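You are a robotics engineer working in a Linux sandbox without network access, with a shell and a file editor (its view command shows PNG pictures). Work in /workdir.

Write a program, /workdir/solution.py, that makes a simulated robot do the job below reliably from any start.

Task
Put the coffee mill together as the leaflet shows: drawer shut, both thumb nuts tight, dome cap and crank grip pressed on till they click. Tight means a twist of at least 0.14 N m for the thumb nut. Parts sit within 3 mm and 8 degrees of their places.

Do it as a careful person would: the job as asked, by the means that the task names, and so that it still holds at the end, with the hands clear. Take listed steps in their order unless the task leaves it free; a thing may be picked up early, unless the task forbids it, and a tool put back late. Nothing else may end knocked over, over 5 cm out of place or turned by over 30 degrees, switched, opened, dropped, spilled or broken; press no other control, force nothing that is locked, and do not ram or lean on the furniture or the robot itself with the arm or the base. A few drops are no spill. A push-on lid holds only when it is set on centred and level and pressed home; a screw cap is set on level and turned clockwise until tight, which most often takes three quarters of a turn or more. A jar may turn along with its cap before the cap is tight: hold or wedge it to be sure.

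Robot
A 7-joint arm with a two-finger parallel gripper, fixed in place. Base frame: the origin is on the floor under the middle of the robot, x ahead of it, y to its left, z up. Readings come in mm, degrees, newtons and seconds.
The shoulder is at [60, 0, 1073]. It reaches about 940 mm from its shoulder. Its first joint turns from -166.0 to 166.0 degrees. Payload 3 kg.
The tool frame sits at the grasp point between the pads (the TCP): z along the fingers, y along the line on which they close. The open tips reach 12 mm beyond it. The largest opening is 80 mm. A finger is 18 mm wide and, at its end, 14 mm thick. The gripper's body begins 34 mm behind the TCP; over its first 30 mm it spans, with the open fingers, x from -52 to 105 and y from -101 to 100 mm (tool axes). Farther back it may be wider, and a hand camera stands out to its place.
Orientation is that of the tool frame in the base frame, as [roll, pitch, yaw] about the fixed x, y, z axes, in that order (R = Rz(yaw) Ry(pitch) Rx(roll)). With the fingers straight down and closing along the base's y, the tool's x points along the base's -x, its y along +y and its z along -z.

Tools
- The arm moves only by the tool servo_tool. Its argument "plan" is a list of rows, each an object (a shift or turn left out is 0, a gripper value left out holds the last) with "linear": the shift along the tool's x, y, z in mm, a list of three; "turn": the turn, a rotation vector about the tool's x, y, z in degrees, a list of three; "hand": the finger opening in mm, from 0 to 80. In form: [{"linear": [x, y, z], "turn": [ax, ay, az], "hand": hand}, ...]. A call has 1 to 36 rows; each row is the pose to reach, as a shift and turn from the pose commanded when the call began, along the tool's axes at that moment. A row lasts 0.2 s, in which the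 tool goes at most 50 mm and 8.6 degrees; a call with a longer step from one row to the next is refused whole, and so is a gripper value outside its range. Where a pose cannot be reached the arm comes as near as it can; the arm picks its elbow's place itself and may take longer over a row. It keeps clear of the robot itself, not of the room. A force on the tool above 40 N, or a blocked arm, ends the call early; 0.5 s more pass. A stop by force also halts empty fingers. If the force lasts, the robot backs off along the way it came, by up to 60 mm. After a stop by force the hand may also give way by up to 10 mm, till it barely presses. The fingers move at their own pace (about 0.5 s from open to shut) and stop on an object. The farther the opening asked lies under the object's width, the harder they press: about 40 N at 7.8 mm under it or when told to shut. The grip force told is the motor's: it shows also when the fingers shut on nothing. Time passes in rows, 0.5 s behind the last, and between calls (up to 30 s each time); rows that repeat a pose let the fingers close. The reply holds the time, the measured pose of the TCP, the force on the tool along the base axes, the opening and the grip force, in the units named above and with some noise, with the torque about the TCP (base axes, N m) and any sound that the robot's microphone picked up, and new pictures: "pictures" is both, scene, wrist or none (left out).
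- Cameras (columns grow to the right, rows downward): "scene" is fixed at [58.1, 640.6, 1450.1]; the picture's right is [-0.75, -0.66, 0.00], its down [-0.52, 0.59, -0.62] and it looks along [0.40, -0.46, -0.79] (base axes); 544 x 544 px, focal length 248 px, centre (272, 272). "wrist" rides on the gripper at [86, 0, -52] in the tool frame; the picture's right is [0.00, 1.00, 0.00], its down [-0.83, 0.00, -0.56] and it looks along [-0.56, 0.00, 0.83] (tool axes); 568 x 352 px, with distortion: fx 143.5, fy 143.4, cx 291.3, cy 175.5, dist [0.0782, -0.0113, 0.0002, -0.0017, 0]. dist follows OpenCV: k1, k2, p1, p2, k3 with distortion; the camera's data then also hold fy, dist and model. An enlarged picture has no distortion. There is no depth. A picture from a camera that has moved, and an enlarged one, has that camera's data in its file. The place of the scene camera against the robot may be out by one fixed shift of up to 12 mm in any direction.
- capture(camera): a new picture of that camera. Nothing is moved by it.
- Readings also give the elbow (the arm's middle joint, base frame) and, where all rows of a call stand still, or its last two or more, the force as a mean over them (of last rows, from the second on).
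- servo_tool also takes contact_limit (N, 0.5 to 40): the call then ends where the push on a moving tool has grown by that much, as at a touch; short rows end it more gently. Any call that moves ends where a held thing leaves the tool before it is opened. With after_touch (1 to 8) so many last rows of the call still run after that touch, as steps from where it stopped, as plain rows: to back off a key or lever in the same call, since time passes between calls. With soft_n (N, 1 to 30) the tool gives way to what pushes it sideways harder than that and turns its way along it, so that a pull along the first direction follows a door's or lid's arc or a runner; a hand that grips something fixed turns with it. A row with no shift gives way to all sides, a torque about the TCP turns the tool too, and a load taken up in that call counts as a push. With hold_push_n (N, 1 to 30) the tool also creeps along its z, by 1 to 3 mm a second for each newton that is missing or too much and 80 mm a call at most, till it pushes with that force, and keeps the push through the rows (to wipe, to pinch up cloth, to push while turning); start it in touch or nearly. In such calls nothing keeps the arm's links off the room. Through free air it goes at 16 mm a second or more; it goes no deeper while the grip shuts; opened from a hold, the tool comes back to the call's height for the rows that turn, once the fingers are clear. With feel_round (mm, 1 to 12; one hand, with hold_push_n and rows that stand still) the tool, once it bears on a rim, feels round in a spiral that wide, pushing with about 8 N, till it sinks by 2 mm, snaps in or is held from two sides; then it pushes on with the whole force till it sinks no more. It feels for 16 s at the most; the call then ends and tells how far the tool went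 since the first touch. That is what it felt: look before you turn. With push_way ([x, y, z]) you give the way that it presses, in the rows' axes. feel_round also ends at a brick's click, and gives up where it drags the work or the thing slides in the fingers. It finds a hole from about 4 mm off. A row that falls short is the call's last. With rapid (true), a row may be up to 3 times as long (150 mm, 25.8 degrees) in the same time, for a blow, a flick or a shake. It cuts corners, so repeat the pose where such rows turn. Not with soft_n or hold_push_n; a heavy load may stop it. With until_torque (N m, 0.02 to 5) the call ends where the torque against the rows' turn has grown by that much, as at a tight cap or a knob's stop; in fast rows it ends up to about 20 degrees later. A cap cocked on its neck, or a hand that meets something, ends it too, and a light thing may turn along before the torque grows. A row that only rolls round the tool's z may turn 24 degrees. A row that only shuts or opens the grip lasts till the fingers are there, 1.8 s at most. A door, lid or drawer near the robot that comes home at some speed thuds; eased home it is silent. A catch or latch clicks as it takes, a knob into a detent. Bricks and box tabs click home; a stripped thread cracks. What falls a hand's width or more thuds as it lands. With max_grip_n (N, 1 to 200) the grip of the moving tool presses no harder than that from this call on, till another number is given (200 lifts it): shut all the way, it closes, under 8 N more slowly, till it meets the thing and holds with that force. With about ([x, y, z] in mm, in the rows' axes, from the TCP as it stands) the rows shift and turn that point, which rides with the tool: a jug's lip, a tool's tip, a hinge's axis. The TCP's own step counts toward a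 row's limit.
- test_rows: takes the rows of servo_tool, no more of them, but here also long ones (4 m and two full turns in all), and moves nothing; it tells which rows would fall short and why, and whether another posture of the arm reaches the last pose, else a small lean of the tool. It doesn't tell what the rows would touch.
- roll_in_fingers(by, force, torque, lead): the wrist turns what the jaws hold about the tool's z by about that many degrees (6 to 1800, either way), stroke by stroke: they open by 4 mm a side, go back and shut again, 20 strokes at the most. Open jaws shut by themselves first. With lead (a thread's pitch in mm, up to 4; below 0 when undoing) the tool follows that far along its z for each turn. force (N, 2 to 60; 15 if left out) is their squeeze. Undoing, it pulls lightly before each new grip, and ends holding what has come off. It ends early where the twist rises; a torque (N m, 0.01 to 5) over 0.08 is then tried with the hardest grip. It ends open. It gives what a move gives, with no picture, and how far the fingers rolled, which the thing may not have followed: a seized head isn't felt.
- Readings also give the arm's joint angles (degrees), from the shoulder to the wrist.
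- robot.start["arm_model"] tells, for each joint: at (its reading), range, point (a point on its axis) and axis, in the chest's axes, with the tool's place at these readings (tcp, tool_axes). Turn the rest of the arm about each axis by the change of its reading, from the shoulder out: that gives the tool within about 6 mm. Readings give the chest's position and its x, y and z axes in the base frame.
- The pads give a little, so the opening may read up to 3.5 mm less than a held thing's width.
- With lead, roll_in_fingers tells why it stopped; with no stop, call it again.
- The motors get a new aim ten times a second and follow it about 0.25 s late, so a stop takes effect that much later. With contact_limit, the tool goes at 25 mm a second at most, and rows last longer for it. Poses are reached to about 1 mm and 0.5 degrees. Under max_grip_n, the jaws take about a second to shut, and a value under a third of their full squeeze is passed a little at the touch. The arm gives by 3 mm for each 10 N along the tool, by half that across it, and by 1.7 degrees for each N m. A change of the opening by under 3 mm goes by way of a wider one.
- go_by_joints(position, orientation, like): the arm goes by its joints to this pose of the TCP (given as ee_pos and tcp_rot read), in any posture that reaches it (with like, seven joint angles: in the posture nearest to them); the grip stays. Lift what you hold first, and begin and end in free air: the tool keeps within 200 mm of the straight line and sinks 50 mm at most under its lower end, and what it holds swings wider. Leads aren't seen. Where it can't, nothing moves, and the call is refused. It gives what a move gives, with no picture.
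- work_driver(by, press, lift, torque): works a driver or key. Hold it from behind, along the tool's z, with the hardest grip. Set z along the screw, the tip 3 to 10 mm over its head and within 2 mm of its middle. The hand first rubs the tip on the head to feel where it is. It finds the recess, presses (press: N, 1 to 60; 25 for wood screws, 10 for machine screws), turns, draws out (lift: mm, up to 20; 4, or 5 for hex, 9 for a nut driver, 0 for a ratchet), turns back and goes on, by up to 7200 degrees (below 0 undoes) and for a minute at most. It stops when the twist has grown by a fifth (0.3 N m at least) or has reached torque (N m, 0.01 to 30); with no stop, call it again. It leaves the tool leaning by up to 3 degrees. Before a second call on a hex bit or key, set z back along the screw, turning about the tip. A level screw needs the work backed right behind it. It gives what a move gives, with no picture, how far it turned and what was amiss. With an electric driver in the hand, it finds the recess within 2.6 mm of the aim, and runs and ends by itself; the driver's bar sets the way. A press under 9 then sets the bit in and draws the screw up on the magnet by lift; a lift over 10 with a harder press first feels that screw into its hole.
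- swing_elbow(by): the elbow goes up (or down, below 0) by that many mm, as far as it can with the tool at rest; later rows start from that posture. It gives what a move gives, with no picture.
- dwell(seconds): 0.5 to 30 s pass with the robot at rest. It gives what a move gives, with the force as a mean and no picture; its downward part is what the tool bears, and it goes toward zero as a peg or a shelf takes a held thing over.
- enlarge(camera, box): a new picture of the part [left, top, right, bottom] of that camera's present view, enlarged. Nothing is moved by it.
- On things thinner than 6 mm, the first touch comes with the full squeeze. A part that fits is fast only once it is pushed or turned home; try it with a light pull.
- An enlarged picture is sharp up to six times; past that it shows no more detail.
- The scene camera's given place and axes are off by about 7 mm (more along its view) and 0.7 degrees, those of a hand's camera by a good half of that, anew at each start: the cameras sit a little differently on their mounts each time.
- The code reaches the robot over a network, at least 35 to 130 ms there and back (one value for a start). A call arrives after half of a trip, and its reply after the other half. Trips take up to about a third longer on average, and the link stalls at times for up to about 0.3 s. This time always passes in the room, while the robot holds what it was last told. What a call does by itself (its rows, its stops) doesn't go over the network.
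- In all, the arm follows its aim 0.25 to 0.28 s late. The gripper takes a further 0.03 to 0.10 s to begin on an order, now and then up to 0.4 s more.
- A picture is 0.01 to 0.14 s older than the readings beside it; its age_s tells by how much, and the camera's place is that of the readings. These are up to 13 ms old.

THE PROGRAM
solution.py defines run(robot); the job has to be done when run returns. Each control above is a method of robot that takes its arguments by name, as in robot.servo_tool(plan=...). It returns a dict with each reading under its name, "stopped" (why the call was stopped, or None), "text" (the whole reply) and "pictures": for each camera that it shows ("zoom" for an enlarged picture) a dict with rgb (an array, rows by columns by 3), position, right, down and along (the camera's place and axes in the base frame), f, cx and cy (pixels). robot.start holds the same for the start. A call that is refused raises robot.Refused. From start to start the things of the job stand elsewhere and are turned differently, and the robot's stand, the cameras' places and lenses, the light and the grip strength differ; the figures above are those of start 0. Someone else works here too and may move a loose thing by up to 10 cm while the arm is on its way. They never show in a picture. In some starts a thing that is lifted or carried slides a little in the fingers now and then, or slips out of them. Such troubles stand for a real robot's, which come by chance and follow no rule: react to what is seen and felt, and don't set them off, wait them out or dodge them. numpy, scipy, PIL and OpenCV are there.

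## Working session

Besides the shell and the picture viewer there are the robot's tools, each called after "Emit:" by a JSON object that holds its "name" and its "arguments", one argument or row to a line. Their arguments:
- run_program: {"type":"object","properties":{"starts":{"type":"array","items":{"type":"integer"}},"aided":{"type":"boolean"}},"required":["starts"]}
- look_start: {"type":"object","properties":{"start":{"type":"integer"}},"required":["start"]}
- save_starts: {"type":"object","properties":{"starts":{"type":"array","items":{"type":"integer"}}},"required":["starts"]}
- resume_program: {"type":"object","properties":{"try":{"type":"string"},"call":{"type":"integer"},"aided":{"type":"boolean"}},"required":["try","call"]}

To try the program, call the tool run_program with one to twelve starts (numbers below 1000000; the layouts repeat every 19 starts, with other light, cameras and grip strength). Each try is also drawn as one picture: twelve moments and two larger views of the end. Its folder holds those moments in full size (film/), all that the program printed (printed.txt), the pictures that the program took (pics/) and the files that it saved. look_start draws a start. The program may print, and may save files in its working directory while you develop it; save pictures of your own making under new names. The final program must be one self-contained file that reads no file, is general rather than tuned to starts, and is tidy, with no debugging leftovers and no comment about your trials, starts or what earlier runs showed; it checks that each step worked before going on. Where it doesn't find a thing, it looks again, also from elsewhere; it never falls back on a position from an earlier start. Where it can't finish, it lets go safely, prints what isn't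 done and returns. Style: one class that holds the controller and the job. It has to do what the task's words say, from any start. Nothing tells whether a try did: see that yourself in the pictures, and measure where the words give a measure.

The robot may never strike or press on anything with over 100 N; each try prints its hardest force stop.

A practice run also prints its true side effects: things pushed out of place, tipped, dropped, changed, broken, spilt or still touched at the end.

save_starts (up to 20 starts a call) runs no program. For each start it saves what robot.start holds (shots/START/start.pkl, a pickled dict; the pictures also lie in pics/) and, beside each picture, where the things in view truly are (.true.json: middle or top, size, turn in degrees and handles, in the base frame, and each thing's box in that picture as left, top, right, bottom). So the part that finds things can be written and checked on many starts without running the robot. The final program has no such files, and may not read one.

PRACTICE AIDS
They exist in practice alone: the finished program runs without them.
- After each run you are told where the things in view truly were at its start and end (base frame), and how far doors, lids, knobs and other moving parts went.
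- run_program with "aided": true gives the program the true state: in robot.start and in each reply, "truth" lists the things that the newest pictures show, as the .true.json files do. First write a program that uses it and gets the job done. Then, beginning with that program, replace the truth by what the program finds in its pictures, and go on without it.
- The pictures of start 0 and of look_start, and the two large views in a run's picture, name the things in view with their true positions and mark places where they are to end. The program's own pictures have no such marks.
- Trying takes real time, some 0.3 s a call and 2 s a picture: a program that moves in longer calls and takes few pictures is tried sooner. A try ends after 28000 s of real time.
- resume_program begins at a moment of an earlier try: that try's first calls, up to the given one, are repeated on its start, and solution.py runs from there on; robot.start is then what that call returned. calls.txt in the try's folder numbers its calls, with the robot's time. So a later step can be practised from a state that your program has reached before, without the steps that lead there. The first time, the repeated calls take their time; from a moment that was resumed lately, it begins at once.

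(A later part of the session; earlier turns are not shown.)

```bash
cd /workdir && cat src/0_head.py src/a_geometry.py src/b_shapes.py
```

```text
"""Puts the coffee mill together. Lengths are in mm, angles in degrees, forces in newtons."""

from contextlib import suppress
from functools import cache
from itertools import product
from types import SimpleNamespace as Record

import cv2
import numpy as np
from numpy.linalg import norm
from scipy import ndimage
from scipy.spatial import KDTree
from scipy.spatial.transform import Rotation


# ---------------------------------------------------------------- rigid motions

UP = np.array([0.0, 0.0, 1.0])


def pose(position=(0, 0, 0), turn=(0, 0, 0)):
    """4 x 4 pose from a position and a rotation vector in degrees."""
    result = np.eye(4)
    result[:3, :3] = Rotation.from_rotvec(np.array(turn, float), degrees=True).as_matrix()
    result[:3, 3] = position
    return result


def inverse(frame):
    return np.linalg.inv(frame)


def apply(frame, points):
    return np.asarray(points, float) @ frame[:3, :3].T + frame[:3, 3]


def moved(frame, shift=(0, 0, 0), turn=(0, 0, 0)):
    """The frame shifted, and turned about its own origin, both along its parent's axes."""
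    result = pose(turn=turn) @ frame
    result[:3, 3] = frame[:3, 3] + shift
    return result


def turn_between(start, end):
    """Rotation vector in degrees, along the parent's axes, that takes one frame to the other."""
    return Rotation.from_matrix(end[:3, :3] @ start[:3, :3].T).as_rotvec(degrees=True)


def turn_onto(source, target):
    """Smallest rotation vector in degrees that takes one unit vector to the other."""
    axis = np.cross(source, target)
    return unit(axis) * np.degrees(np.arctan2(norm(axis), source @ target))


def unit(vectors):
    return vectors / np.maximum(norm(vectors, axis=-1, keepdims=True), 1e-9)


def wrap(angle):
    return (angle + 180) % 360 - 180


def bearing(vector):
    return np.degrees(np.arctan2(vector[..., 1], vector[..., 0]))


def tilt(frame):
    return np.degrees(np.arccos(np.clip(frame[..., 2, 2], -1, 1)))


def lattice(*axes):
    return np.stack(np.meshgrid(*axes, indexing="ij"), -1).reshape(-1, len(axes)).astype(float)


def steps(low, high, step):
    """Middles of equal intervals, about a step long, between two values."""
    count = max(1, round(abs(high - low) / step))
    return low + (np.arange(count) + 0.5) * (high - low) / count


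def thin(points, cell):
    """One of the points from each cell of a grid."""
    return points[np.unique(np.floor(points / cell), axis=0, return_index=True)[1]]


# ---------------------------------------------------------------- shapes

def lathe(profile, colour, at=(0, 0, 0), turn=(0, 0, 0), cut=False):
    """Solid of revolution; the (radius, height) corners run counter-clockwise round its section."""
    corners = np.array(profile, float)
    low = corners[:, 1].min() - 1
    section = np.zeros((int((np.ptp(corners[:, 1]) + 2) * 10), int(corners[:, 0].max() * 10) + 10), np.uint8)
    cv2.fillPoly(section, [np.rint((corners - [0, low]) * 10).astype(np.int32)], 1)
    depth = (ndimage.distance_transform_edt(section) - ndimage.distance_transform_edt(1 - section)) / 10
    along = unit(np.roll(corners, -1, 0) - corners)
    return Record(corners=corners, normals=along[:, ::-1] * [1, -1], depth=depth, low=low,
                  frame=pose(at, turn), colour=colour, cut=cut, half=None)


def box(x, y, z, colour, cut=False):
    spans = np.array([x, y, z], float)
    return Record(half=np.ptp(spans, axis=1) / 2, frame=pose(spans.mean(1)), colour=colour, cut=cut)


def depth_in_solid(solid, points):
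    local = (points - solid.frame[:3, 3]) @ solid.frame[:3, :3]
    if solid.half is not None:
        return (solid.half - np.abs(local)).min(-1)
    rows = np.clip((local[..., 2] - solid.low) * 10 + 0.5, 0, solid.depth.shape[0] - 1)
    columns = np.minimum(np.hypot(local[..., 0], local[..., 1]) * 10 + 0.5, solid.depth.shape[1] - 1)
    return solid.depth[rows.astype(int), columns.astype(int)]


def depth_in(solids, points):
    """How deep the points lie in the material; below zero outside it."""
    depth = np.max([depth_in_solid(solid, points) for solid in solids if not solid.cut], 0)
    for solid in solids:
        if solid.cut:
            depth = np.minimum(depth, -depth_in_solid(solid, points))
    return depth


def revolve(radius, height, angles):
    radius, height, angles = np.broadcast_arrays(radius, height, angles)
    return np.stack([radius * np.cos(angles), radius * np.sin(angles), height], -1)


def solid_creases(solid, step):
    """Rows of point, tangent and both face normals along a solid's creases, in its own frame."""
    if solid.half is None:
        for index, (radius, height) in enumerate(solid.corners):
            if radius > 0:
                angles = steps(0, 2 * np.pi, min(step / radius, 0.5))
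                yield (revolve(radius, height, angles), revolve(1.0, 0.0, angles + np.pi / 2),
                       revolve(*solid.normals[index - 1], angles), revolve(*solid.normals[index], angles))
        return
    for axis, first, second in product(range(3), (-1, 1), (-1, 1)):
        along, one, other = np.roll(np.eye(3), -axis, 0) * [[1], [first], [second]]
        run = steps(-solid.half[axis], solid.half[axis], step)[:, None]
        yield np.broadcast_arrays((one + other) * solid.half + run * along, along, one, other)


def solid_skin(solid, step):
    """Rows of point and normal on a solid's faces, in its own frame."""
    if solid.half is None:
        for start, end, normal in zip(solid.corners, np.roll(solid.corners, -1, 0), solid.normals):
            for share in steps(0, 1, step / norm(end - start)):
                radius, height = start + share * (end - start)
                if radius > 0:
                    angles = steps(0, 2 * np.pi, min(step / radius, 1.0))
                    yield revolve(radius, height, angles), revolve(*normal, angles)
        return
    for axis, side in product(range(3), (-1, 1)):
        spans = [[side * half] if k == axis else steps(-half, half, step) for k, half in enumerate(solid.half)]
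        yield np.broadcast_arrays(lattice(*spans), side * np.eye(3)[axis])


def solid_limbs(solid, eye, step):
    """Rows of point and tangent where a round solid's faces turn away from the eye."""
    eye = apply(inverse(solid.frame), eye)
    for start, end, normal in zip(solid.corners, np.roll(solid.corners, -1, 0), solid.normals):
        if normal[0] > 0.05:
            radius, height = (start + steps(0, 1, step / norm(end - start))[:, None] * (end - start)).T
            cosine = (radius - normal[1] / normal[0] * (eye[2] - height)) / max(np.hypot(*eye[:2]), 1e-6)
            real = np.abs(cosine) < 1
            for side in (-1, 1):
                angles = np.arctan2(eye[1], eye[0]) + side * np.arccos(cosine[real])
                yield revolve(radius[real], height[real], angles), revolve(*unit(end - start), angles)


def gather(solid, pieces):
    """Joins rows of a point and its directions, and carries them into the part's frame."""
    rows = np.concatenate([np.stack(piece, 1) for piece in pieces]) @ solid.frame[:3, :3].T
    rows[:, 0] += solid.frame[:3, 3]
    return rows


def shape(step, *solids):
    """A part made of solids and cuts, with points every step along its creases and on its faces."""
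    creases, skin, colours = [], [], []
    for solid in solids:
        rows = gather(solid, solid_creases(solid, step))
        corner = unit(rows[:, 2] + rows[:, 3])
        across = np.cross(rows[:, 1], corner)
        filled = sum(depth_in(solids, rows[:, 0] + 0.5 * way) > 0 for way in (corner, -corner, across, -across))
        smooth = (rows[:, 2] * rows[:, 3]).sum(1) > 0.8
        creases.append(rows[(filled % 2 == 1) | smooth])
        rows = gather(solid, solid_skin(solid, 2 * step)) * [[1], [-1 if solid.cut else 1]]
        rows = rows[(depth_in(solids, rows[:, 0] + 0.4 * rows[:, 1]) < 0)
                    & (depth_in(solids, rows[:, 0] - 0.4 * rows[:, 1]) > 0)]
        skin.append(rows)
        colours += [solid.colour] * len(rows)
    creases, skin = np.concatenate(creases), np.concatenate(skin)
    low, high = skin[:, 0].min(0), skin[:, 0].max(0)
    middle = (low + high) / 2
    return Record(solids=solids, step=step, creases=creases, skin=skin, colours=np.array(colours),
                  low=low, high=high, middle=middle, radius=norm(skin[:, 0] - middle, axis=1).max(),
                  cloud=thin(np.r_[creases[:, 0], skin[:, 0]], 2.5 * step),
                  round=len(solids) == 1 and solids[0].half is None, outlines={})


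def hidden(body, points, eye):
    """Which points the body hides from the eye; all are given in the body's frame."""
    rays = unit(eye - points)
    with np.errstate(divide="ignore", invalid="ignore"):
        bounds = np.stack([(body.low - points) / rays, (body.high - points) / rays])
    enter = np.maximum(np.nanmax(bounds.min(0), 1), 0.5)
    leave = np.minimum(np.nanmin(bounds.max(0), 1), norm(eye - points, axis=1))
    result = leave > enter
    if result.any():
        length = (leave - enter)[result, None]
        run = enter[result, None] + length * steps(0, 1, 1.5 / length.max())
        samples = points[result, None] + run[..., None] * rays[result, None]
        result[result] = (depth_in(body.solids, samples) > 0.2).any(1)
    return result


def trace_outline(body, eye):
    rows = body.creases
    facing = np.einsum("nkj,nj->nk", rows[:, 2:], eye - rows[:, 0]) > 0
    sharp = (rows[:, 2] * rows[:, 3]).sum(1) <= 0.8
    found = [rows[sharp | (facing[:, 0] != facing[:, 1]), :2]]
    found += [gather(solid, solid_limbs(solid, eye, body.step))
              for solid in body.solids if solid.half is None and not solid.cut]
    rows = np.concatenate(found)
    return rows[~hidden(body, rows[:, 0], eye)]


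def outline(body, eye):
    """Rows of point and tangent along the edges that the body shows to an eye in its frame."""
    spin = pose(turn=(0, 0, bearing(eye) if body.round else 0))[:3, :3]
    way = eye @ spin - body.middle
    key = (*np.rint(20 * unit(way)), round(6 * np.log(norm(way))))
    if key not in body.outlines:
        body.outlines[key] = trace_outline(body, eye @ spin)
    return body.outlines[key] @ spin.T


# ---------------------------------------------------------------- the kit

STUDS = [(46, 46, 80), (-46, -46, 80)]
CRANK_THROW = 75.5
CRANK_DROOP = 3.3
CRANK_SAG = pose((0, 0, 0.6), (0, CRANK_DROOP, 0))
DRAWER_LEFT_OUT = 22
THREAD_PITCH = 1
NUT_TORQUE, LEAST_NUT_TORQUE = 0.21, 0.17
PRESS_FORCE = 16

SHAPES = dict(
    case=shape(3, box((-68, 68), (-68, 68), (0, 16), "walnut"),
               box((-59.9, 59.9), (-59.9, 59.9), (16, 79.8), "walnut"),
               box((-29, 29), (-59.9, 30), (16, 50), "walnut", cut=True),
               box((-25, 25), (-60.3, -59.9), (52.4, 66), "brass"),
               lathe([(0, 58), (4.5, 58), (4.5, 68), (19.6, 68), (19.6, 80), (0, 80)], "any", cut=True),
               *[lathe([(0, 0), (3, 0), (3, 12.5), (2, 14), (0, 14)], "brass", at=stud) for stud in STUDS]),
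    block=shape(4, box((-85, 85), (-60, 60), (0, 14), "beech")),
    hopper=shape(2, box((-58, 58), (-58, 58), (0.3, 3.7), "brass"),
                 lathe([(20, 3.7), (23.5, 3.7), (23.5, 12), (28.7, 25), (29.4, 51), (28.9, 52), (27, 52), (26.5, 26),
                        (20, 13)], "brass"),
                 lathe([(4.4, 42), (9.5, 42), (9.5, 58), (4.4, 58)], "brass"),
                 box((-28, -8), (-4, 4), (47.5, 50.8), "brass"), box((8, 28), (-4, 4), (47.5, 50.8), "brass"),
                 *[lathe([(0, 0), (radius, 0), (radius, 3.7), (0, 3.7)], "any", at=(x, y, 0), cut=True)
                   for x, y, radius in ((46, 46, 3.8), (-46, -46, 3.8), (0, 0, 20))]),
    drawer=shape(2, box((-27.9, 27.9), (-32, 56), (0, 31.9), "beech"),
                 box((-28.3, 28.3), (-40, -32), (0, 35.4), "beech"),
                 box((-24.1, 24.1), (-32, 52), (4, 31.9), "beech", cut=True),
                 lathe([(0, 0), (2.3, 0), (2.3, 6), (8, 9.5), (8, 13.3), (5.2, 15.7), (0, 16)], "brass",
                       at=(0, -40, 18), turn=(90, 0, 0))),
    spindle=shape(1.5, lathe([(0, 0), (4, 0), (4, 9.3), (11.5, 9.3), (11.5, 14), (5.6, 30), (4, 30), (4, 122.8),
                              (2.8, 124), (0, 124)], "nickel")),
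    crank=shape(1.5, box((8, 68), (-6, 6), (0, 5), "iron"),
                lathe([(4.3, 0), (9.9, 0), (9.9, 15.7), (5.2, 16), (4.3, 15)], "iron"),
                lathe([(0, 0), (9.5, 0), (9.5, 5.4), (0, 5.4)], "iron", at=(CRANK_THROW, 0, 0)),
                lathe([(0, 5.4), (3.8, 5.4), (3.8, 18.5), (3, 19.5), (0, 19.5)], "any", at=(CRANK_THROW, 0, 0))),
    grip=shape(1, lathe([(0, 0), (8.9, 0), (8.9, 14.5), (13, 21.6), (13.3, 31.3), (10, 36.5), (0, 39)], "beech")),
    nut=shape(1, lathe([(3.25, 1), (4.35, 0), (6.7, 0), (6.7, 6.9), (9.95, 6.9), (9.95, 18), (4.35, 18), (3.25, 17)],
                       "brass")),
    ring=shape(1.5, lathe([(13.1, 2), (15, 0), (18, 0), (19, 1), (19, 20), (18, 21), (15, 21), (13.1, 19)], "steel")),
    wheel=shape(1.5, lathe([(4.3, 1), (5.3, 0), (16.4, 0), (16.8, 1), (16.8, 8), (16.4, 9), (5.3, 9), (4.3, 8)],
                           "steel")),
    sleeve=shape(1, lathe([(4.3, 1), (5.3, 0), (9, 0.5), (9, 11.5), (5.3, 12), (4.3, 11)], "nylon")),
    cap=shape(1, lathe([(0, 0), (9.5, 0), (9.5, 9), (9.1, 9.4), (8.8, 11.1), (7.6, 13.4), (4.8, 16.2), (0, 17.2)],
                       "steel")),
    pads=shape(0.7, box((-8.1, 8.7), (-6.9, 6.9), (-5.9, 9.2), "iron"),
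               box((7.9, 8.7), (-8.35, 8.35), (-5.9, 9.2), "iron")),
    finger=shape(6, box((-9.5, 9.5), (-0.5, 14), (-7.5, 10.5), "any"), box((-10, 10), (5, 20), (-14, -7.5), "any"),
                 box((-11, 11), (10, 27), (-37, -14), "any"), box((-21, 21), (-45, 100), (-60, -30), "any")),
)

KIT = ("case", "hopper", "block", "drawer", "crank", "spindle", "grip", "wheel", "ring", "nut", "nut", "sleeve", "cap")
NAMES = dict(block="parts block", ring="burr ring", nut="thumb nut", wheel="setting wheel", cap="dome cap",
             grip="crank grip")

# Width at which a part is gripped, and the heights on it under which the finger tips may not go.
HOLDS = dict(case=(40.4, [70.5]), drawer=(56.5, [22]), ring=(38, [13]), spindle=(7.8, [95, 45]), hopper=(58.5, [33]),
             nut=(20.6, [7.5]), sleeve=(18, [2]), wheel=(33.6, [1]), crank=(19.8, [1.5]), cap=(18.8, [1]),
             grip=(26.5, [17]))


def leaflet_step(kind, seat, entry, proud=0, sway=1, droop=0):
    """In the case's frame: where a part sits, and how far from there it first meets the mill.

    Till it is fastened it stands proud of that seat, and the play in the parts under it lets it sway sideways."""
    return Record(kind=kind, seat=pose(seat, (0, droop, 0)), entry=np.array(entry, float), proud=proud, sway=sway)


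LEAFLET = [
    leaflet_step("drawer", (0, -28, 16), (0, -88, 0)),
    leaflet_step("ring", (0, 0, 68), (0, 0, 12)),
    leaflet_step("spindle", (0, 0, 59.3), (0, 0, 30), sway=2),
    leaflet_step("hopper", (0, 0, 80), (0, 0, 103)),
    *[leaflet_step("nut", (x, y, 84), (0, 0, 10), proud=6) for x, y, _ in STUDS],
    leaflet_step("sleeve", (0, 0, 138), (0, 0, 45), sway=2),
    leaflet_step("wheel", (0, 0, 150.3), (0, 0, 33), sway=2),
    leaflet_step("crank", (0, 0, 159), (0, 0, 24), sway=3),
    leaflet_step("cap", (0, 0, 176), (0, 0, 7), proud=1.7, sway=3),
    leaflet_step("grip", (CRANK_THROW + 0.3, 0, 159.8), (0.8, 0, 15), sway=8, droop=CRANK_DROOP),
]
```

```bash
cd /workdir && cat src/m1_motion.py src/m2_seeing.py
```

```text
# ---------------------------------------------------------------- the controller and the job

USUAL_TABLE_HEIGHT = 740
ATTEMPTS = 7
AWKWARD = 10

# Places to look from: along the table, in from its front edge, over it, and the hand's heading and lean.
STATIONS = [(330, 170, 250, 0, 0), (250, 260, 230, 90, -10), (150, 280, 230, 180, -10), (-150, 280, 230, 180, -10),
            (-40, 240, 220, 90, 0), (-260, 160, 250, 0, -10), (-200, 250, 230, -90, 0), (20, 250, 240, -90, -10),
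            (40, 170, 250, 0, 10)]

# Ways to cross the table: how far from the wall, how near the shoulder, and whether with the hand upright.
DETOURS = [(), (170, 730), (170, 730, True), (240, 640), (240, 640, True), (330, 500), (330, 500, True)]

# Where to try a part again, beside its line, if it does not go on.
PECKS = np.r_[np.zeros((2, 3)), revolve(1.3, 0.0, np.radians([0, 180, 60, 240, 120, 300]))]


def require(condition, trouble):
    if not condition:
        raise RuntimeError(trouble)


def name_of(kind):
    return NAMES.get(kind, kind)


class MillBuilder:
    """Finds the parts with the hand camera and fits them in the leaflet's order."""

    def __init__(self, robot):
        self.robot = robot
        self.reading = robot.dwell(seconds=0.5)
        self.shoulder = np.add(robot.start["chest position"], robot.start["arm_model"]["point"][0])
        self.lens = make_view(robot.capture(camera="wrist")["pictures"]["wrist"])
        self.reading_bias = np.zeros(3)
        self.mount = inverse(self.tool) @ self.lens.told
        self.mount_error = np.eye(4)
        self.aim = self.tool
        self.table = self.tone = None
        self.clutter = np.zeros((0, 3))
        self.parts = []
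        self.held = self.in_hand = None
        self.shunned = []
        self.sounds = ""

    # ------------------------------------------------------------ moving

    @property
    def tool(self):
        turn = Rotation.from_euler("xyz", self.reading["tcp_rot"], degrees=True).as_rotvec(degrees=True)
        return pose(self.reading["ee_pos"] + self.reading_bias, turn)

    def act(self, control, goal=None, **arguments):
        """Calls a control and keeps track of the commanded pose, round which the measured one scatters."""
        self.reading = getattr(self.robot, control)(**arguments)
        self.aim = self.tool
        if goal is not None and not self.reading["stopped"]:
            self.aim = moved(self.tool, 0.7 * np.clip((goal - self.tool)[:3, 3], -0.9, 0.9),
                             0.7 * np.clip(turn_between(self.tool, goal), -0.15, 0.15))
        self.sounds += str(self.reading.get("heard", ""))
        if self.held and self.reading["opening"] < 0.5 * HOLDS[self.held.kind][0]:
            self.lose_hold()
        return self.reading

    def lose_hold(self):
        part, self.held = self.held, None
        self.forget(part)
        raise RuntimeError(f"the {name_of(part.kind)} left the fingers")

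    def rows(self, path):
        origin = inverse(self.aim)
        return [dict(linear=(origin @ tool)[:3, 3].tolist(), turn=turn_between(np.eye(4), origin @ tool).tolist())
                for tool in path]

    def wrist_twist(self, tools):
        """How far the last joint is from the middle of its range."""
        return wrap(heading_of(tools) - bearing(tools[..., :3, 3] - self.shoulder) - 45)

    def wound_heading(self, tool):
        """The tool's heading, counted so that it does not jump within the wrist's range."""
        return self.wrist_twist(tool) + bearing(tool[:3, 3] - self.shoulder) + 45

    def line(self, start, end, step=40, turn_step=7.5):
        """Tool poses on a straight line, turning the way round that the wrist allows."""
        first, last = [np.r_[tool[:3, 3], turn_between(DOWN, pose(turn=-heading_of(tool) * UP) @ tool)[:2],
                             self.wound_heading(tool)] for tool in (start, end)]
        count = int(max(norm((last - first)[:3]) / step, norm((last - first)[3:]) / turn_step)) + 1
        return [pose(row[:3], (0, 0, row[5])) @ pose(turn=(*row[3:5], 0)) @ DOWN
                for row in np.linspace(first, last, count + 1)[1:]]

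    def follow(self, path, **options):
        """Runs along tool poses and comes to rest; tells whether nothing stopped the tool."""
        for first in range(0, len(path), 35):
            start, piece = self.aim, path[first:first + 35]
            if self.act("servo_tool", piece[-1], plan=self.rows(piece + piece[-1:]), **options)["stopped"]:
                return False
            if norm((self.tool - piece[-1])[:3, 3]) > 12 or norm(turn_between(self.tool, piece[-1])) > 3:
                self.shunned.append(path[-1])
                self.act("servo_tool", plan=self.rows(self.line(self.aim, start, 25)[:36]))
                raise RuntimeError("the arm fell short")
        return True

    def move(self, goal, step=40):
        require(self.follow(self.line(self.aim, goal, step)), "the hand met something on its way")

    def feel(self, goal, force, step=2):
        """Moves slowly and stops at a touch; tells whether the way was free."""
        return self.follow(self.line(self.aim, goal, step), contact_limit=force)

    def creep(self, goal, force=4):
        """Moves slowly along a way that should be free; if it is not, that goal is shunned from then on."""
        if not self.feel(goal, force, 3) and norm((self.tool - goal)[:3, 3]) > 2.5:
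            self.shunned.append(goal)
            raise RuntimeError("something is in the hand's way")

    def rise(self, height=40):
        self.move(moved(self.aim, height * UP), 10)

    def twist(self, angle, step, **options):
        """Turns the upright tool about its own axis; tells whether nothing stopped it."""
        angles = np.linspace(0, angle, int(abs(angle) / step) + 2)[1:]
        return self.follow([moved(self.aim, turn=turn * UP) for turn in angles], **options)

    def travel(self, goal):
        for waypoint in self.route(self.aim, goal):
            if norm(waypoint - self.aim) > 2 or norm(turn_between(self.aim, waypoint)) > 1:
                self.move(waypoint, 30 if self.held else 40)
                self.lift_elbow()

    def set_fingers(self, opening):
        self.act("servo_tool", self.aim, plan=[dict(hand=float(min(opening, 80)))] * 3)

    def ease_fingers(self, opening):
        """Narrows the opening in small steps, so as to push what is in the way and not to strike it."""
        openings = np.arange(opening, self.reading["opening"] - 3, 4)[::-1]
        self.act("servo_tool", self.aim, plan=[dict(hand=float(opening)) for opening in openings for _ in range(2)])

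    def station(self, along, depth, height, heading, lean):
        """A tool pose over the table, drawn in toward the shoulder where it is out of reach."""
        table = self.table
        along += apply(inverse(table.frame), self.shoulder)[0]
        reach = apply(table.frame, (along, table.low[1] + depth, height)) - self.shoulder
        reach[:2] *= min(1, 740 / norm(reach[:2]))
        tool = hand_pose(self.shoulder + reach, bearing(reach) + heading, lean)
        return moved(tool, max(0, cloud_of(self.parts)[:, 2].max(initial=0) + 50 - tool[2, 3]) * UP)

    def lift_elbow(self):
        """Brings a drooping elbow back over the line from shoulder to wrist."""
        aside = unit(np.cross(UP, self.posture(self.tool).wrist - self.shoulder))
        if abs((self.reading["elbow"] - self.shoulder) @ aside) > 60:
            self.act("swing_elbow", self.aim, by=300)

    def unwind(self):
        """Gives the arm its plain posture again once the upper arm has rolled far."""
        if abs(self.reading["joint angles"][2]) > 45:
            home = self.station(0, 130, 320, 0, 0)
            self.travel(home)
            self.act("go_by_joints", position=home[:3, 3].tolist(),
                     orientation=Rotation.from_matrix(home[:3, :3]).as_euler("xyz", degrees=True).tolist(),
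                     like=[float(bearing(home[:3, 3] - self.shoulder)), -10, 0, 130, 0, 55, 0])

    # ------------------------------------------------------------ seeing

    def zoom(self, centre, height):
        """An enlarged view of the part of the hand camera's picture round a pixel."""
        half = self.lens.size * np.clip(height / self.lens.size[1], 1 / 6, 1) / 2
        centre = np.clip(centre, half, self.lens.size - half)
        window = np.rint(np.r_[centre - half, centre + half]).astype(int).tolist()
        view = make_view(self.robot.enlarge(camera="wrist", box=window)["pictures"]["zoom"])
        view.frame = view.told @ self.mount_error
        drift = (view.told @ inverse(self.mount) - self.tool)[:3, 3]
        self.reading_bias, self.aim = self.reading_bias + drift, moved(self.aim, drift)
        half_open = pose((0, self.reading["opening"] / 2, 0))
        view.cover = [make_part("finger", self.tool @ pose(turn=(0, 0, side)) @ half_open) for side in (0, 180)]
        view.cover += self.load()
        return view

    def lens_pixels(self, points):
        self.lens.frame = self.tool @ self.mount @ self.mount_error
        return project(self.lens, points)

    def look_at(self, points):
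        """A view that takes in the points as closely as it can."""
        pixels = np.clip(self.lens_pixels(points), 0, self.lens.size)
        share = (np.ptp(pixels, axis=0) + 22) / self.lens.size
        return self.zoom((pixels.min(0) + pixels.max(0)) / 2, share.max() * self.lens.size[1])

    def look_round(self):
        """Views of all of the table that lies near the camera."""
        points = apply(self.table.frame, lattice(*map(steps, self.table.low, self.table.high, (30, 30)), [0]))
        pixels = self.lens_pixels(points[norm(points - (self.tool @ self.mount)[:3, 3], axis=1) < 520])
        tile = self.lens.size / 3
        return [self.zoom(centre, tile[1] + 3) for centre in lattice((0.5, 1.5, 2.5), (0.5, 1.5)) * tile
                if (np.abs(pixels - centre) < tile / 2).all(1).sum() > 6]

    def locate_table(self, camera):
        """Finds the table with the scene camera, or with the hand camera as the wrist turns."""
        views, place = [make_view(self.robot.capture(camera=camera)["pictures"][camera])], self.tool[:3, 3]
        for heading in (-90, 0, 90) if camera == "wrist" else ():
            self.move(hand_pose(place, bearing(place - self.shoulder) + heading, 10))
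            views.append(self.zoom(self.lens.size / 2, self.lens.size[1]))
        table = find_table(views, table_tone(views, 0.008), USUAL_TABLE_HEIGHT)
        require(table, "the table is not to be seen")
        self.table = table

    def first_survey(self):
        """Looks the table over, and learns from the finger pads and the large parts how the camera sits."""
        views, equations, offsets = [], [np.c_[np.zeros((3, 3)), 0.5 * np.eye(3)]], [np.zeros(3)]
        for index, station in enumerate(STATIONS):
            self.move(self.station(*station))
            views += self.look_round()
            if index == 1:
                self.set_fingers(0)
                pad_view = self.zoom(self.lens_pixels(self.tool[:3, 3]), 90)
                self.set_fingers(80)
            equations.append(np.c_[self.tool[:3, :3], np.eye(3)])
            offsets.append((self.tool @ self.mount)[:3, 3] - self.reading["ee_pos"])
        self.mount[:3, 3] = np.linalg.lstsq(np.vstack(equations), np.concatenate(offsets), rcond=None)[0][:3]
        self.calibrate(views, pad_view)
        self.take_stock(views)

    def calibrate(self, views, pad_view):
        tool, pad_view.cover = pad_view.told @ inverse(self.mount), []
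        first_guess = inverse(self.mount) @ inverse(find_pads(pad_view, tool)) @ pad_view.told
        for view in views + [pad_view]:
            view.frame = view.told @ first_guess
        self.tone = table_tone(views)
        self.table = find_table(views, self.tone, USUAL_TABLE_HEIGHT) or self.table
        space = self.space(views)
        large = [make_part(kind, frame, (8, 8, 5, 0.02, 0.02, 8)) for kind in ("case", "hopper", "block")
                 for frame in colour_guesses(kind, space, [np.eye(4)], [0])[:1]]
        anchor = (make_part("pads", tool, (0.3, 0.3, 0.3, 0.01, 0.01, 0.01)), [pad_view])
        slack = (3, 3, 3, 0.6, 0.6, 0.6)
        fit([anchor] + [(part, views) for part in large], (6, 5, 4, 3, 2, 1.4, 1, 0.6), large, slack)
        large = [best_turned(part, views, [other for other in large if other is not part], self.tone) for part in large]
        large = [part for part in large if part.score > LIKELY]
        require(large, "the mill's parts are not to be seen")
        fit([anchor] + [(part, views) for part in large], (0.6, 0.4, 0.3), large, slack)
        self.mount_error = inverse(pad_view.told) @ pad_view.frame
        self.table = find_table(views, self.tone, np.median([part.frame[2, 3] for part in large])) or self.table

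    def space(self, views, level=0):
        """The colours in the space over the table, but for the leaflets and the wall."""
        table = self.table
        space = colour_space(views, self.tone, table.frame, (*table.low, level), (*table.high, level + 135))
        heights = clutter_heights(views, self.tone, table, [])[1]
        leaflets = ndimage.binary_opening(heights[:, -1] > 280, np.ones(40))[:, None] & (heights > 0)
        leaflets[:, :-130 // CELL] = False
        for shares in space.shares.values():
            shares[leaflets] = shares[:, -2:] = 0
        return space

    def part(self, kind, fitted=False):
        return next((part for part in self.parts if part.kind == kind and bool(part.step) == fitted), None)

    def others(self, *parts):
        return [other for other in self.parts if not any(other is part for part in (self.held, *parts))]

    def forget(self, part):
        self.parts = [other for other in self.parts if other is not part]

    def missing(self):
        kinds = list(KIT)
        for part in self.parts:
            kinds.remove(part.kind)
        return kinds

    def take_stock(self, views):
        """Checks the known parts against views of the whole table, and searches these for the rest."""
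        self.tone = table_tone(views)
        space, case = self.space(views), self.part("case")
        if case and not self.track_mill(views):
            self.find_mill(views)
        for part in self.others(case):
            if not part.step and not (track(part, views, self.parts)
                                      and rate(part, views, self.others(part), self.tone) > SURE):
                self.forget(part)
        for kind in self.missing():
            part = search(kind, space, views, self.parts, self.tone)
            if part and part.score > LIKELY:
                self.parts.append(part)
        for part in self.others(case):
            stray = part.step and not part.home and search(part.kind, space, views, self.parts, self.tone)
            if stray and stray.score > SURE:
                self.forget(part)
                self.parts.append(stray)
        cells, heights = clutter_heights(views, self.tone, self.table, self.parts)
        lows = ndimage.minimum_filter(heights, 3)
        self.clutter = thin(np.concatenate([(cells + np.maximum(heights - drop, lows)[..., None] * UP)[heights > 0]
                                            for drop in range(0, 300, 10)]), 10)

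    def survey(self, kinds):
        """Looks the table over, each time from other places, till these kinds of part are found."""
        views = []
        for shift in ((0, 0, 0, 0, 0), (60, -50, -40, 20, 0), (-70, 20, -20, -20, -5)):
            if not self.held:
                self.set_fingers(80)
            for station in np.add(STATIONS, shift):
                self.travel(self.station(*station))
                views += self.look_round()
            self.take_stock(views[-70:])
            if all(self.part(kind) for kind in kinds):
                return
        raise LookupError(f"the {name_of(next(kind for kind in kinds if not self.part(kind)))} is not to be found")

    def sight(self, part, tolerance=0):
        """Refits a loose part from where the hand is; a change within the tolerance is not taken up."""
        view, others, before = self.look_at(cloud_of([part])), self.others(part), part.frame
        if len(edges_in_sight(view, part, others)[0]) > 0.3 * len(edges_in_sight(view, part, [])[0]):
            require(track(part, [view], others), f"the {name_of(part.kind)} is not where it was")
        if norm((part.frame - before)[:3, 3]) < tolerance:
            part.frame = before

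    def sight_mill(self):
        require(self.track_mill(), "the mill is not where it was")

    def mill_mark(self):
        """The part by which the mill's place is best told."""
        return self.part("hopper", fitted=True) or self.part("case")

    def shift_mill(self, frame):
        """Takes the case and all that is fitted to it to where its mark is seen."""
        change = frame @ inverse(self.mill_mark().frame)
        spot = self.mill_mark().frame[:3, 3]
        change = pose((*frame[:2, 3], spot[2]), bearing(change[:3, 0]) * UP) @ pose(-spot)
        for part in self.parts:
            if part.step or part.kind == "case":
                part.frame = change @ part.frame

    def track_mill(self, views=None):
        """Follows the mill's small moves; False if it is plainly not about where it was."""
        mark = self.mill_mark()
        views, others = views or [self.look_at(cloud_of([mark]))], self.others(mark)
        if sum(len(edges_in_sight(view, mark, others)[0]) for view in views) < 60:
            return True
        seen = make_part(mark.kind, mark.frame, (5, 5, 0.1, 0.02, 0.02, 3))
        found = track(seen, views, others) and seen.score > SURE * (mark.kind == "hopper")
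        if found:
            self.shift_mill(seen.frame)
        return found

    def find_mill(self, views):
        """Searches the table for a mill that has been moved."""
        mark = self.mill_mark()
        found = search(mark.kind, self.space(views, (mark.frame - self.table.frame)[2, 3]), views, [], self.tone)
        require(found and found.score > LIKELY and tilt(found.frame) < 8, "the mill is not to be seen")
        half_turned = mark.kind == "hopper" and found.frame[:3, 0] @ mark.frame[:3, 0] < 0
        self.shift_mill(moved(found.frame, turn=180 * half_turned * UP))

    def load(self):
        """What the fingers hold, at its present place, as a list."""
        return [make_part(self.held.kind, self.tool @ self.in_hand)] if self.held else []

    def check_hold(self):
        """Measures how the held part sits between the fingers; tells whether it still sits as before."""
        kind, span = self.held.kind, np.arange(-12, 12.1, 0.6)
        spins = [pose(turn=yaw * UP) for yaw in (range(-15, 16, 3) if kind in ("crank", "hopper") else [0])]
        view = self.look_at(cloud_of([make_part(kind, self.tool @ self.in_hand @ spin) for spin in spins]))
        view.cover.pop()
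        for thing in [view, *view.cover]:
            thing.frame = inverse(self.tool) @ thing.frame
        kept = make_part(kind, self.in_hand, (0.1, 0.5, 0.05, 0.5, 0.05, 1))
        slid = max((make_part(kind, pose(turn=(0, pitch, 0)) @ self.in_hand @ spin,
                              FREE if len(spins) > 1 else (2, 0.5, 2, 1, 8, 1))
                    for pitch, spin in product(range(-24, 25, 4), spins)),
                   key=lambda part: slide(part, [view], [], lattice(span, [0], span)))
        for part, blurs in ((kept, (0.8, 0.5, 0.3, 0.2)), (slid, (1.2, 0.8, 0.5, 0.3, 0.2))):
            fit([(part, [view])], blurs)
            part.score = edge_score(part, [view], [])
        best = slid if slid.score > 1.15 * kept.score + 0.03 else kept
        self.note("hyp", kept.score, slid.score, middle_of(slid) - middle_of(kept), turn_between(kept.frame, slid.frame))
        self.in_hand, self.held.frame, self.held.score = best.frame, self.tool @ best.frame, best.score
        return best is kept
```

```bash
cd /workdir && cat src/m3_planning.py
```

```text
    # ------------------------------------------------------------ planning

    def posture(self, tools):
        """The arm with its elbow up: its wrist's place and stretch, its forearm's way, its wrist's bend and twist."""
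        along = tools[..., :3, 2]
        flange = tools[..., :3, 3] - HAND_LENGTH * along - self.shoulder
        outward, bends = unit(np.cross(along, np.cross(UP, flange))), []
        for _ in range(2):
            wrist = flange - WRIST_OFFSET * outward
            stretch = norm(wrist, axis=-1, keepdims=True)
            dip = np.arccos(np.clip((stretch ** 2 + FOREARM ** 2 - UPPER_ARM ** 2) / (2 * stretch * FOREARM), -1, 1))
            forearm = (wrist / stretch * np.cos(dip + FOREARM_SET)
                       - unit(np.cross(wrist, np.cross(UP, wrist))) * np.sin(dip + FOREARM_SET))
            bends.append(np.degrees(np.arctan2((forearm * outward).sum(-1), (forearm * along).sum(-1))))
            outward = unit(np.cross(along, np.cross(forearm, along)))
        return Record(wrist=self.shoulder + wrist, stretch=stretch[..., 0], forearm=forearm, bend=bends[0],
                      twist=wrap(bearing(np.einsum("...i,...ij->...j", outward, tools[..., :3, :3])) + 135))

    def forearm(self, tool):
        """Middles of balls round the forearm, which bulges to the left."""
        arm = self.posture(tool)
        ways = [-arm.forearm, unit(np.cross(arm.forearm, tool[:3, 2]))]
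        return arm.wrist + np.array([(0, 0), (70, 0), (140, 20), (0, 78), (70, 60)]) @ ways

    def strain(self, tools):
        """How awkward poses are for the arm; infinite where they are out of reach."""
        arm = self.posture(tools)
        twist = np.maximum(np.abs(self.wrist_twist(tools)), np.abs(arm.twist) + np.maximum(0, 30 - arm.bend))
        excess = [(twist - 115) / 20, (arm.stretch - 670) / 12, (350 - arm.stretch) / 20, (20 - arm.bend) / 4]
        cost = tilt(tools @ DOWN) / 12 + np.maximum(0, excess).sum(0)
        for failed in self.shunned:
            near = norm((tools - failed)[..., :2, 3], axis=-1) < 40
            cost = cost + 30 * (near & (norm((tools - failed)[..., :3, :3], axis=(-2, -1)) < 0.6))
        return np.where((twist < 153) & (arm.stretch > 250) & (arm.stretch < ARM_LENGTH), cost, np.inf)

    def gaps(self, tool, opening, obstacles):
        """The room to spare between each piece of the hand and forearm and the obstacles, table and wall."""
        middles, halves, margins = hand_boxes(opening)
        corners = apply(inverse(self.table.frame) @ tool, middles[:, None] + CORNERS * halves[:, None])
        heights = corners[..., 2].min(1) - np.r_[0, 0, margins[2:]]
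        floor = self.table.frame[2, 3] + min(heights[:2].min() - 0.3, heights[2:].min() - 10)
        obstacles = obstacles[np.searchsorted(obstacles[:, 2], floor):]
        local = apply(inverse(tool), obstacles)
        local = local[(np.abs(local[:, 0] - 23) < 100) & (np.abs(local[:, 1] + 11) < 135)]
        gaps = np.minimum(box_distances(local, middles, halves), self.table.high[1] - 10 - corners[..., 1].max(1))
        forearm = self.forearm(tool)
        high = obstacles[np.searchsorted(obstacles[:, 2], forearm[:, 2].min() - ARM_RADIUS - 10):]
        return np.r_[gaps[:2] - margins[:2], np.minimum(gaps - margins, heights)[2:],
                     box_distances(high, forearm, np.zeros(3)) - ARM_RADIUS]

    def tightness(self, tool, opening, obstacles):
        """How cramped a pose is for the hand; infinite if it does not fit."""
        gaps = self.gaps(tool, opening, obstacles)
        return np.inf if gaps.min() < (-1.2 if self.held else 0) else (np.maximum(0, 1 - gaps / 10) ** 2).sum() * 3

    def obstacles(self, parts, margin=0):
        """Points on these parts and on all else, which the margin takes to be farther off the wall; lowest first."""
        points = np.r_[self.clutter - margin * self.table.frame[:3, 1], cloud_of(parts)]
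        return points[np.argsort(points[:, 2])]

    def route(self, start, goal):
        """Waypoints up, across and down to the goal, as low as leaves room for the hand and its load."""
        obstacles, table = self.obstacles(self.others()), self.table

        def drawn_in(tool, height, from_wall=0, radius=1000, upright=False):
            spot = apply(inverse(table.frame), tool[:3, 3])
            reach = apply(table.frame, (spot[0], min(spot[1], table.high[1] - from_wall), height)) - self.shoulder
            reach[:2] *= min(1, radius / norm(reach[:2]))
            tool = hand_pose(tool[:3, 3], heading_of(tool)) if upright else tool
            return moved(tool, self.shoulder + reach - tool[:3, 3])

        def is_free(tool, room, bend):
            sunk, arm = moved(tool, -8 * UP), self.posture(tool)
            return (arm.stretch < ARM_LENGTH and arm.bend > bend
                    and self.gaps(sunk, self.reading["opening"], obstacles).min() > room
                    and (not self.held or gap_round(self.held.body, sunk @ self.in_hand, obstacles) > 5))

        lowest = max(start[2, 3], goal[2, 3]) - table.frame[2, 3]
        for room, rise, detour in product((5, -1), range(0, 260, 25), DETOURS):
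            height = max(lowest, 0 if self.held or room < 0 else 170) + rise
            way = [drawn_in(start, height), drawn_in(start, height, *detour),
                   drawn_in(goal, height, *detour), drawn_in(goal, height)]
            bends = (-90, 8 if room > 0 and norm(start - goal) > 80 else -90, -90)
            if all(is_free(tool, room, bend) for *ends, bend in zip(way, way[1:], bends)
                   for tool in self.line(*ends, 12, 6)):
                return way + [goal]
        raise RuntimeError("no free way leads there")

    def seats(self, step, case):
        """The poses in which a part sits as the leaflet shows."""
        spacing = 15 if SHAPES[step.kind].round else 180 if step.kind == "hopper" else 360
        return [case @ step.seat @ pose(turn=(0, 0, spin)) for spin in range(0, 360, spacing)]

    def approach(self, pick, width, obstacles, fine):
        """The least cramped way to set the open fingers round a part: its cost, the opening and a sideways offset.

        From an offset, one finger sweeps the part in as the hand shuts."""
        ways = [(width + 14, 0), (width + 7, 0)] + [(80, side * (73 - width) / 2) for side in (-1, 1) if fine]
        return min((self.tightness(pick @ pose((0, offset, 0)), opening, obstacles) + abs(opening - width - 14) / 7,
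                    opening, offset) for opening, offset in ways)

    def plan(self, part, seats, obstacles, entry=(0, 0, 0), fine=False):
        """The easiest grasp from which the part can go to one of the seats, or None; a held part keeps its grasp."""
        width, best = HOLDS[part.kind][0], Record(cost=np.inf)
        picks, at_pick, at_place = grasps(part, fine), {}, {}
        strains = self.strain(picks)[:, None]
        if part is self.held:
            picks, at_pick, strains = (part.frame @ inverse(self.in_hand))[None], {0: (0, 0, 0)}, 0
        with_part = np.r_[obstacles, cloud_of([part])]
        with_part = with_part[np.argsort(with_part[:, 2])]
        places = np.array(seats) @ inverse(part.frame) @ picks[:, None]
        strains = (strains + np.maximum(self.strain(places), self.strain(pose(entry) @ places))
                   + np.abs(self.wrist_twist(places) - self.wrist_twist(picks)[:, None]) / 200)
        strains[places[..., 2, 2] > -0.55] = np.inf
        for index, turn in zip(*np.unravel_index(np.argsort(strains, None), strains.shape)):
            pick, place, cost = picks[index], places[index, turn], strains[index, turn]
            if cost + 2 >= best.cost:
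                break
            if index not in at_pick:
                at_pick[index] = self.approach(pick, width, with_part, fine)
            cramp, opening, offset = at_pick[index]
            if cost + cramp >= best.cost:
                continue
            key = tuple(np.rint(place * (50, 50, 50, 1)).flat)
            if key not in at_place:
                at_place[key] = max(self.tightness(tool, width + 8, obstacles) for tool in (place, pose(entry) @ place))
            if cost + cramp + at_place[key] < best.cost:
                best = Record(cost=cost + cramp + at_place[key], part=part, pick=pick, place=place, opening=opening,
                              offset=pose((0, offset, 0)), seat=place @ inverse(pick) @ part.frame)
        return best if best.cost < np.inf else None

    def plan_step(self, step, part, case, others, fine=False):
        """Plans one step of the leaflet for a case at this pose, among these other parts."""
        obstacles, seats, entry = self.obstacles(others), self.seats(step, case), case[:3, :3] @ step.entry
        if step.kind == "drawer":
            beside = self.obstacles([other for other in others if other.kind != "case"])
            if in_drawer_way(apply(inverse(case), beside)).any():
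                return None
            seats, entry = [seats[0] @ pose((0, -DRAWER_LEFT_OUT, 1))], entry * 0.8
        return self.plan(part, seats, obstacles, entry, fine)

    def best_plan(self, step):
        """A plan for the held part, or else for the handiest of the loose parts that suit the step; or None."""
        parts = [self.held] if self.held else self.parts
        for fine in (False, True):
            plans = [self.plan_step(step, part, self.part("case").frame, self.others(part), fine)
                     for part in parts if part.kind == step.kind and not part.step]
            if any(plans):
                return min(filter(None, plans), key=lambda plan: plan.cost)
        return None

    def plan_aside(self, part, sites):
        """A plan for setting a part down away from these poses of the case, as nearly upright as one grasp allows."""
        table, obstacles = self.table, self.obstacles(self.others(part))
        kept_free = [make_part("case", site) for site in sites] + [make_part("drawer", sites[-1] @ pose((0, -130, 0)))]
        spots = apply(table.frame, lattice(*map(steps, table.low + 75, table.high - 110, (20, 20)), [0]))
        rooms = KDTree(np.r_[obstacles, cloud_of(kept_free)][:, :2]).query(spots[:, :2])[0] - norm(part.body.high[:2])
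        efforts = (norm(spots - middle_of(part), axis=1) / 12 - np.minimum(rooms, 70)
                   + np.maximum(0, np.abs(norm((spots - self.shoulder)[:, :2], axis=1) - 570) - 150))
        spots = spots[[index for index in np.argsort(efforts)[:12] if rooms[index] > 0]][::3]
        tips = [np.eye(4)] + sorted((tip for tip in resting_tips(part.kind) if 45 < tilt(tip) < 135), key=tilt)
        spins = np.arange(-135, 46 if part.kind == "drawer" else 225, 30)
        for tip, fine, spot in product(tips, (False, True), spots):
            height = -apply(tip, part.body.skin[:, 0])[:, 2].min()
            seats = [pose(spot + height * UP, spin * UP) @ tip for spin in spins + bearing(spot - self.shoulder)]
            plan = self.plan(part, seats, obstacles, 30 * UP, fine)
            if plan:
                return plan
        raise RuntimeError(f"the hand cannot get at the {name_of(part.kind)}")

    def poses_over(self, spot, heading, opening, others):
        """Upright tool poses at a spot that leave room for the hand, the handiest first."""
        obstacles, turns = self.obstacles(others), range(-160, 161, 40)
        tools = [hand_pose(spot, heading + turn) for turn in turns]
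        costs = [abs(turn) / 20 + self.strain(tool) + self.tightness(tool, opening, obstacles)
                 for turn, tool in zip(turns, tools)]
        require(min(costs) < np.inf, "there is no room for the hand over the mill")
        return [tools[index] for index in np.argsort(costs) if costs[index] < np.inf]

    def nut_stroke(self, step, case, obstacles):
        """The widest span of headings, from high to low, through which the hand can turn a seated nut."""
        spot = apply(case @ step.seat, (HOLDS["nut"][1][0] + tip_depth(0)) * UP)
        headings = bearing(case[:3, 3] - spot) + np.arange(45, -46, -5)
        tools = [hand_pose(spot, heading) for heading in headings]
        return headings[largest_patch(np.array([self.strain(tool) + self.tightness(tool, 30, obstacles) < np.inf
                                                for tool in tools]))]

    def site_cost(self, site, loose, limit):
        """How hard it would be to fit these parts with the case at this pose; infinite over the limit."""
        mill, total = [make_part("case", site)], 0
        for step in LEAFLET:
            part = next((part for part in loose if part.kind == step.kind), None)
            loose = [other for other in loose if other is not part]
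            if part and tilt(part.frame) < 45:
                plan = self.plan_step(step, part, site, mill + loose)
                total += plan.cost if plan else np.inf if step.kind == "drawer" else 60
            if step.kind == "nut":
                total += 300 / (1 + len(self.nut_stroke(step, site, self.obstacles(mill + loose, 15))))
            if total >= limit:
                return np.inf
            mill.append(make_part(step.kind, site @ step.seat))
        return total

    def sites(self):
        """Poses for the case on the table, each with the parts that would have to make way; the handiest first."""
        case, table, ranked = self.part("case"), self.table, []
        loose = [part for part in self.others(case) if part.kind not in ("block", "spindle")
                 and self.plan(part, [part.frame], self.obstacles(self.others(part)))]
        fixed = self.obstacles(self.others(case, *loose))
        clouds = [thin(fixed[fixed[:, 2] < table.frame[2, 3] + 40], 12)] + [thin(cloud_of([part]), 6) for part in loose]
        points, owners = np.concatenate(clouds), np.repeat(range(-1, len(loose)), list(map(len, clouds)))
        stays = ~np.isin(owners, [index for index, part in enumerate(loose) if part.kind == "drawer"])
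        shifts = lattice(*[range(-200, 201, 20)] * 2, [0])
        shifts = shifts[KDTree(fixed[:, :2]).query(case.frame[:2, 3] + shifts[:, :2])[0] > 72]
        for shift, turn in product(shifts, range(-170, 181, 10)):
            site = moved(case.frame, shift, turn * UP)
            on_table = apply(inverse(table.frame) @ site, np.r_[68 * CORNERS, [[0, -130, 0]]])[:, :2]
            if (on_table > table.low + 30).all() and (on_table < table.high - 25).all():
                local = apply(inverse(site), points)
                rooms = np.abs(local[:, :2]).max(1) - 68
                hit = np.unique(owners[(rooms < 5) | stays & in_drawer_way(local)])
                effort = (norm(shift) / 60 + abs(turn) / 120 - rooms[~np.isin(owners, hit)].min(initial=60) / 15
                          + max(0, norm(site[:2, 3] - self.shoulder[:2]) - 660) / 20 + 3 * len(hit))
                if -1 not in hit:
                    ranked.append((effort, site, [loose[index] for index in hit]))
        return [entry[1:] for entry in sorted(ranked, key=lambda entry: entry[0])]

    def low_way(self, case, plan, obstacles):
        """The poses through which the case goes to its new site, as low over the table as is free."""
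        turn = self.wound_heading(plan.place) - self.wound_heading(plan.pick)
        shift = (plan.seat - case.frame)[:3, 3]
        for lift in (6, 12, 21, 27, 45):
            way = [moved(case.frame, share * shift + lift * UP, share * turn * UP) for share in np.linspace(0, 1, 33)]
            high = obstacles[obstacles[:, 2] > case.frame[2, 3] + lift - 5] + 5 * UP
            room = min(6, gap_round(case.body, way[0], high) - 0.5)
            if all(gap_round(case.body, frame, high) > max(room, 0)
                   and self.gaps(frame @ inverse(case.frame) @ plan.pick, 40, obstacles).min() > 0 for frame in way):
                return way
        return None

    def plan_site(self):
        """A plan for moving the case to where the job is easiest, or None if it is best left in place."""
        case, best, tried, rated = self.part("case"), None, [], 0
        limit = self.site_cost(case.frame, self.others(case), np.inf) - 15
        for site, in_the_way in self.sites():
            if any(norm((site - other)[:3, 3]) < 45 and site[:3, 0] @ other[:3, 0] > 0.9 for other in tried):
                continue
            tried.append(site)
            loose = self.others(case, *in_the_way)
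            plan = self.plan(case, [site], self.obstacles(loose))
            way = plan and self.low_way(case, plan, self.obstacles(loose))
            if way:
                effort = (way[0] - site)[2, 3] / 3 + norm((way[0] - site)[:2, 3]) / 25 + 25 * len(in_the_way)
                cost, rated = effort + self.site_cost(site, loose, limit - effort), rated + 1
                if cost < limit:
                    best, limit, plan.way, plan.in_the_way = plan, cost, way, in_the_way
            if rated >= (12 if limit < 100 else 24 if limit < 200 else 60):
                break
        return best
```

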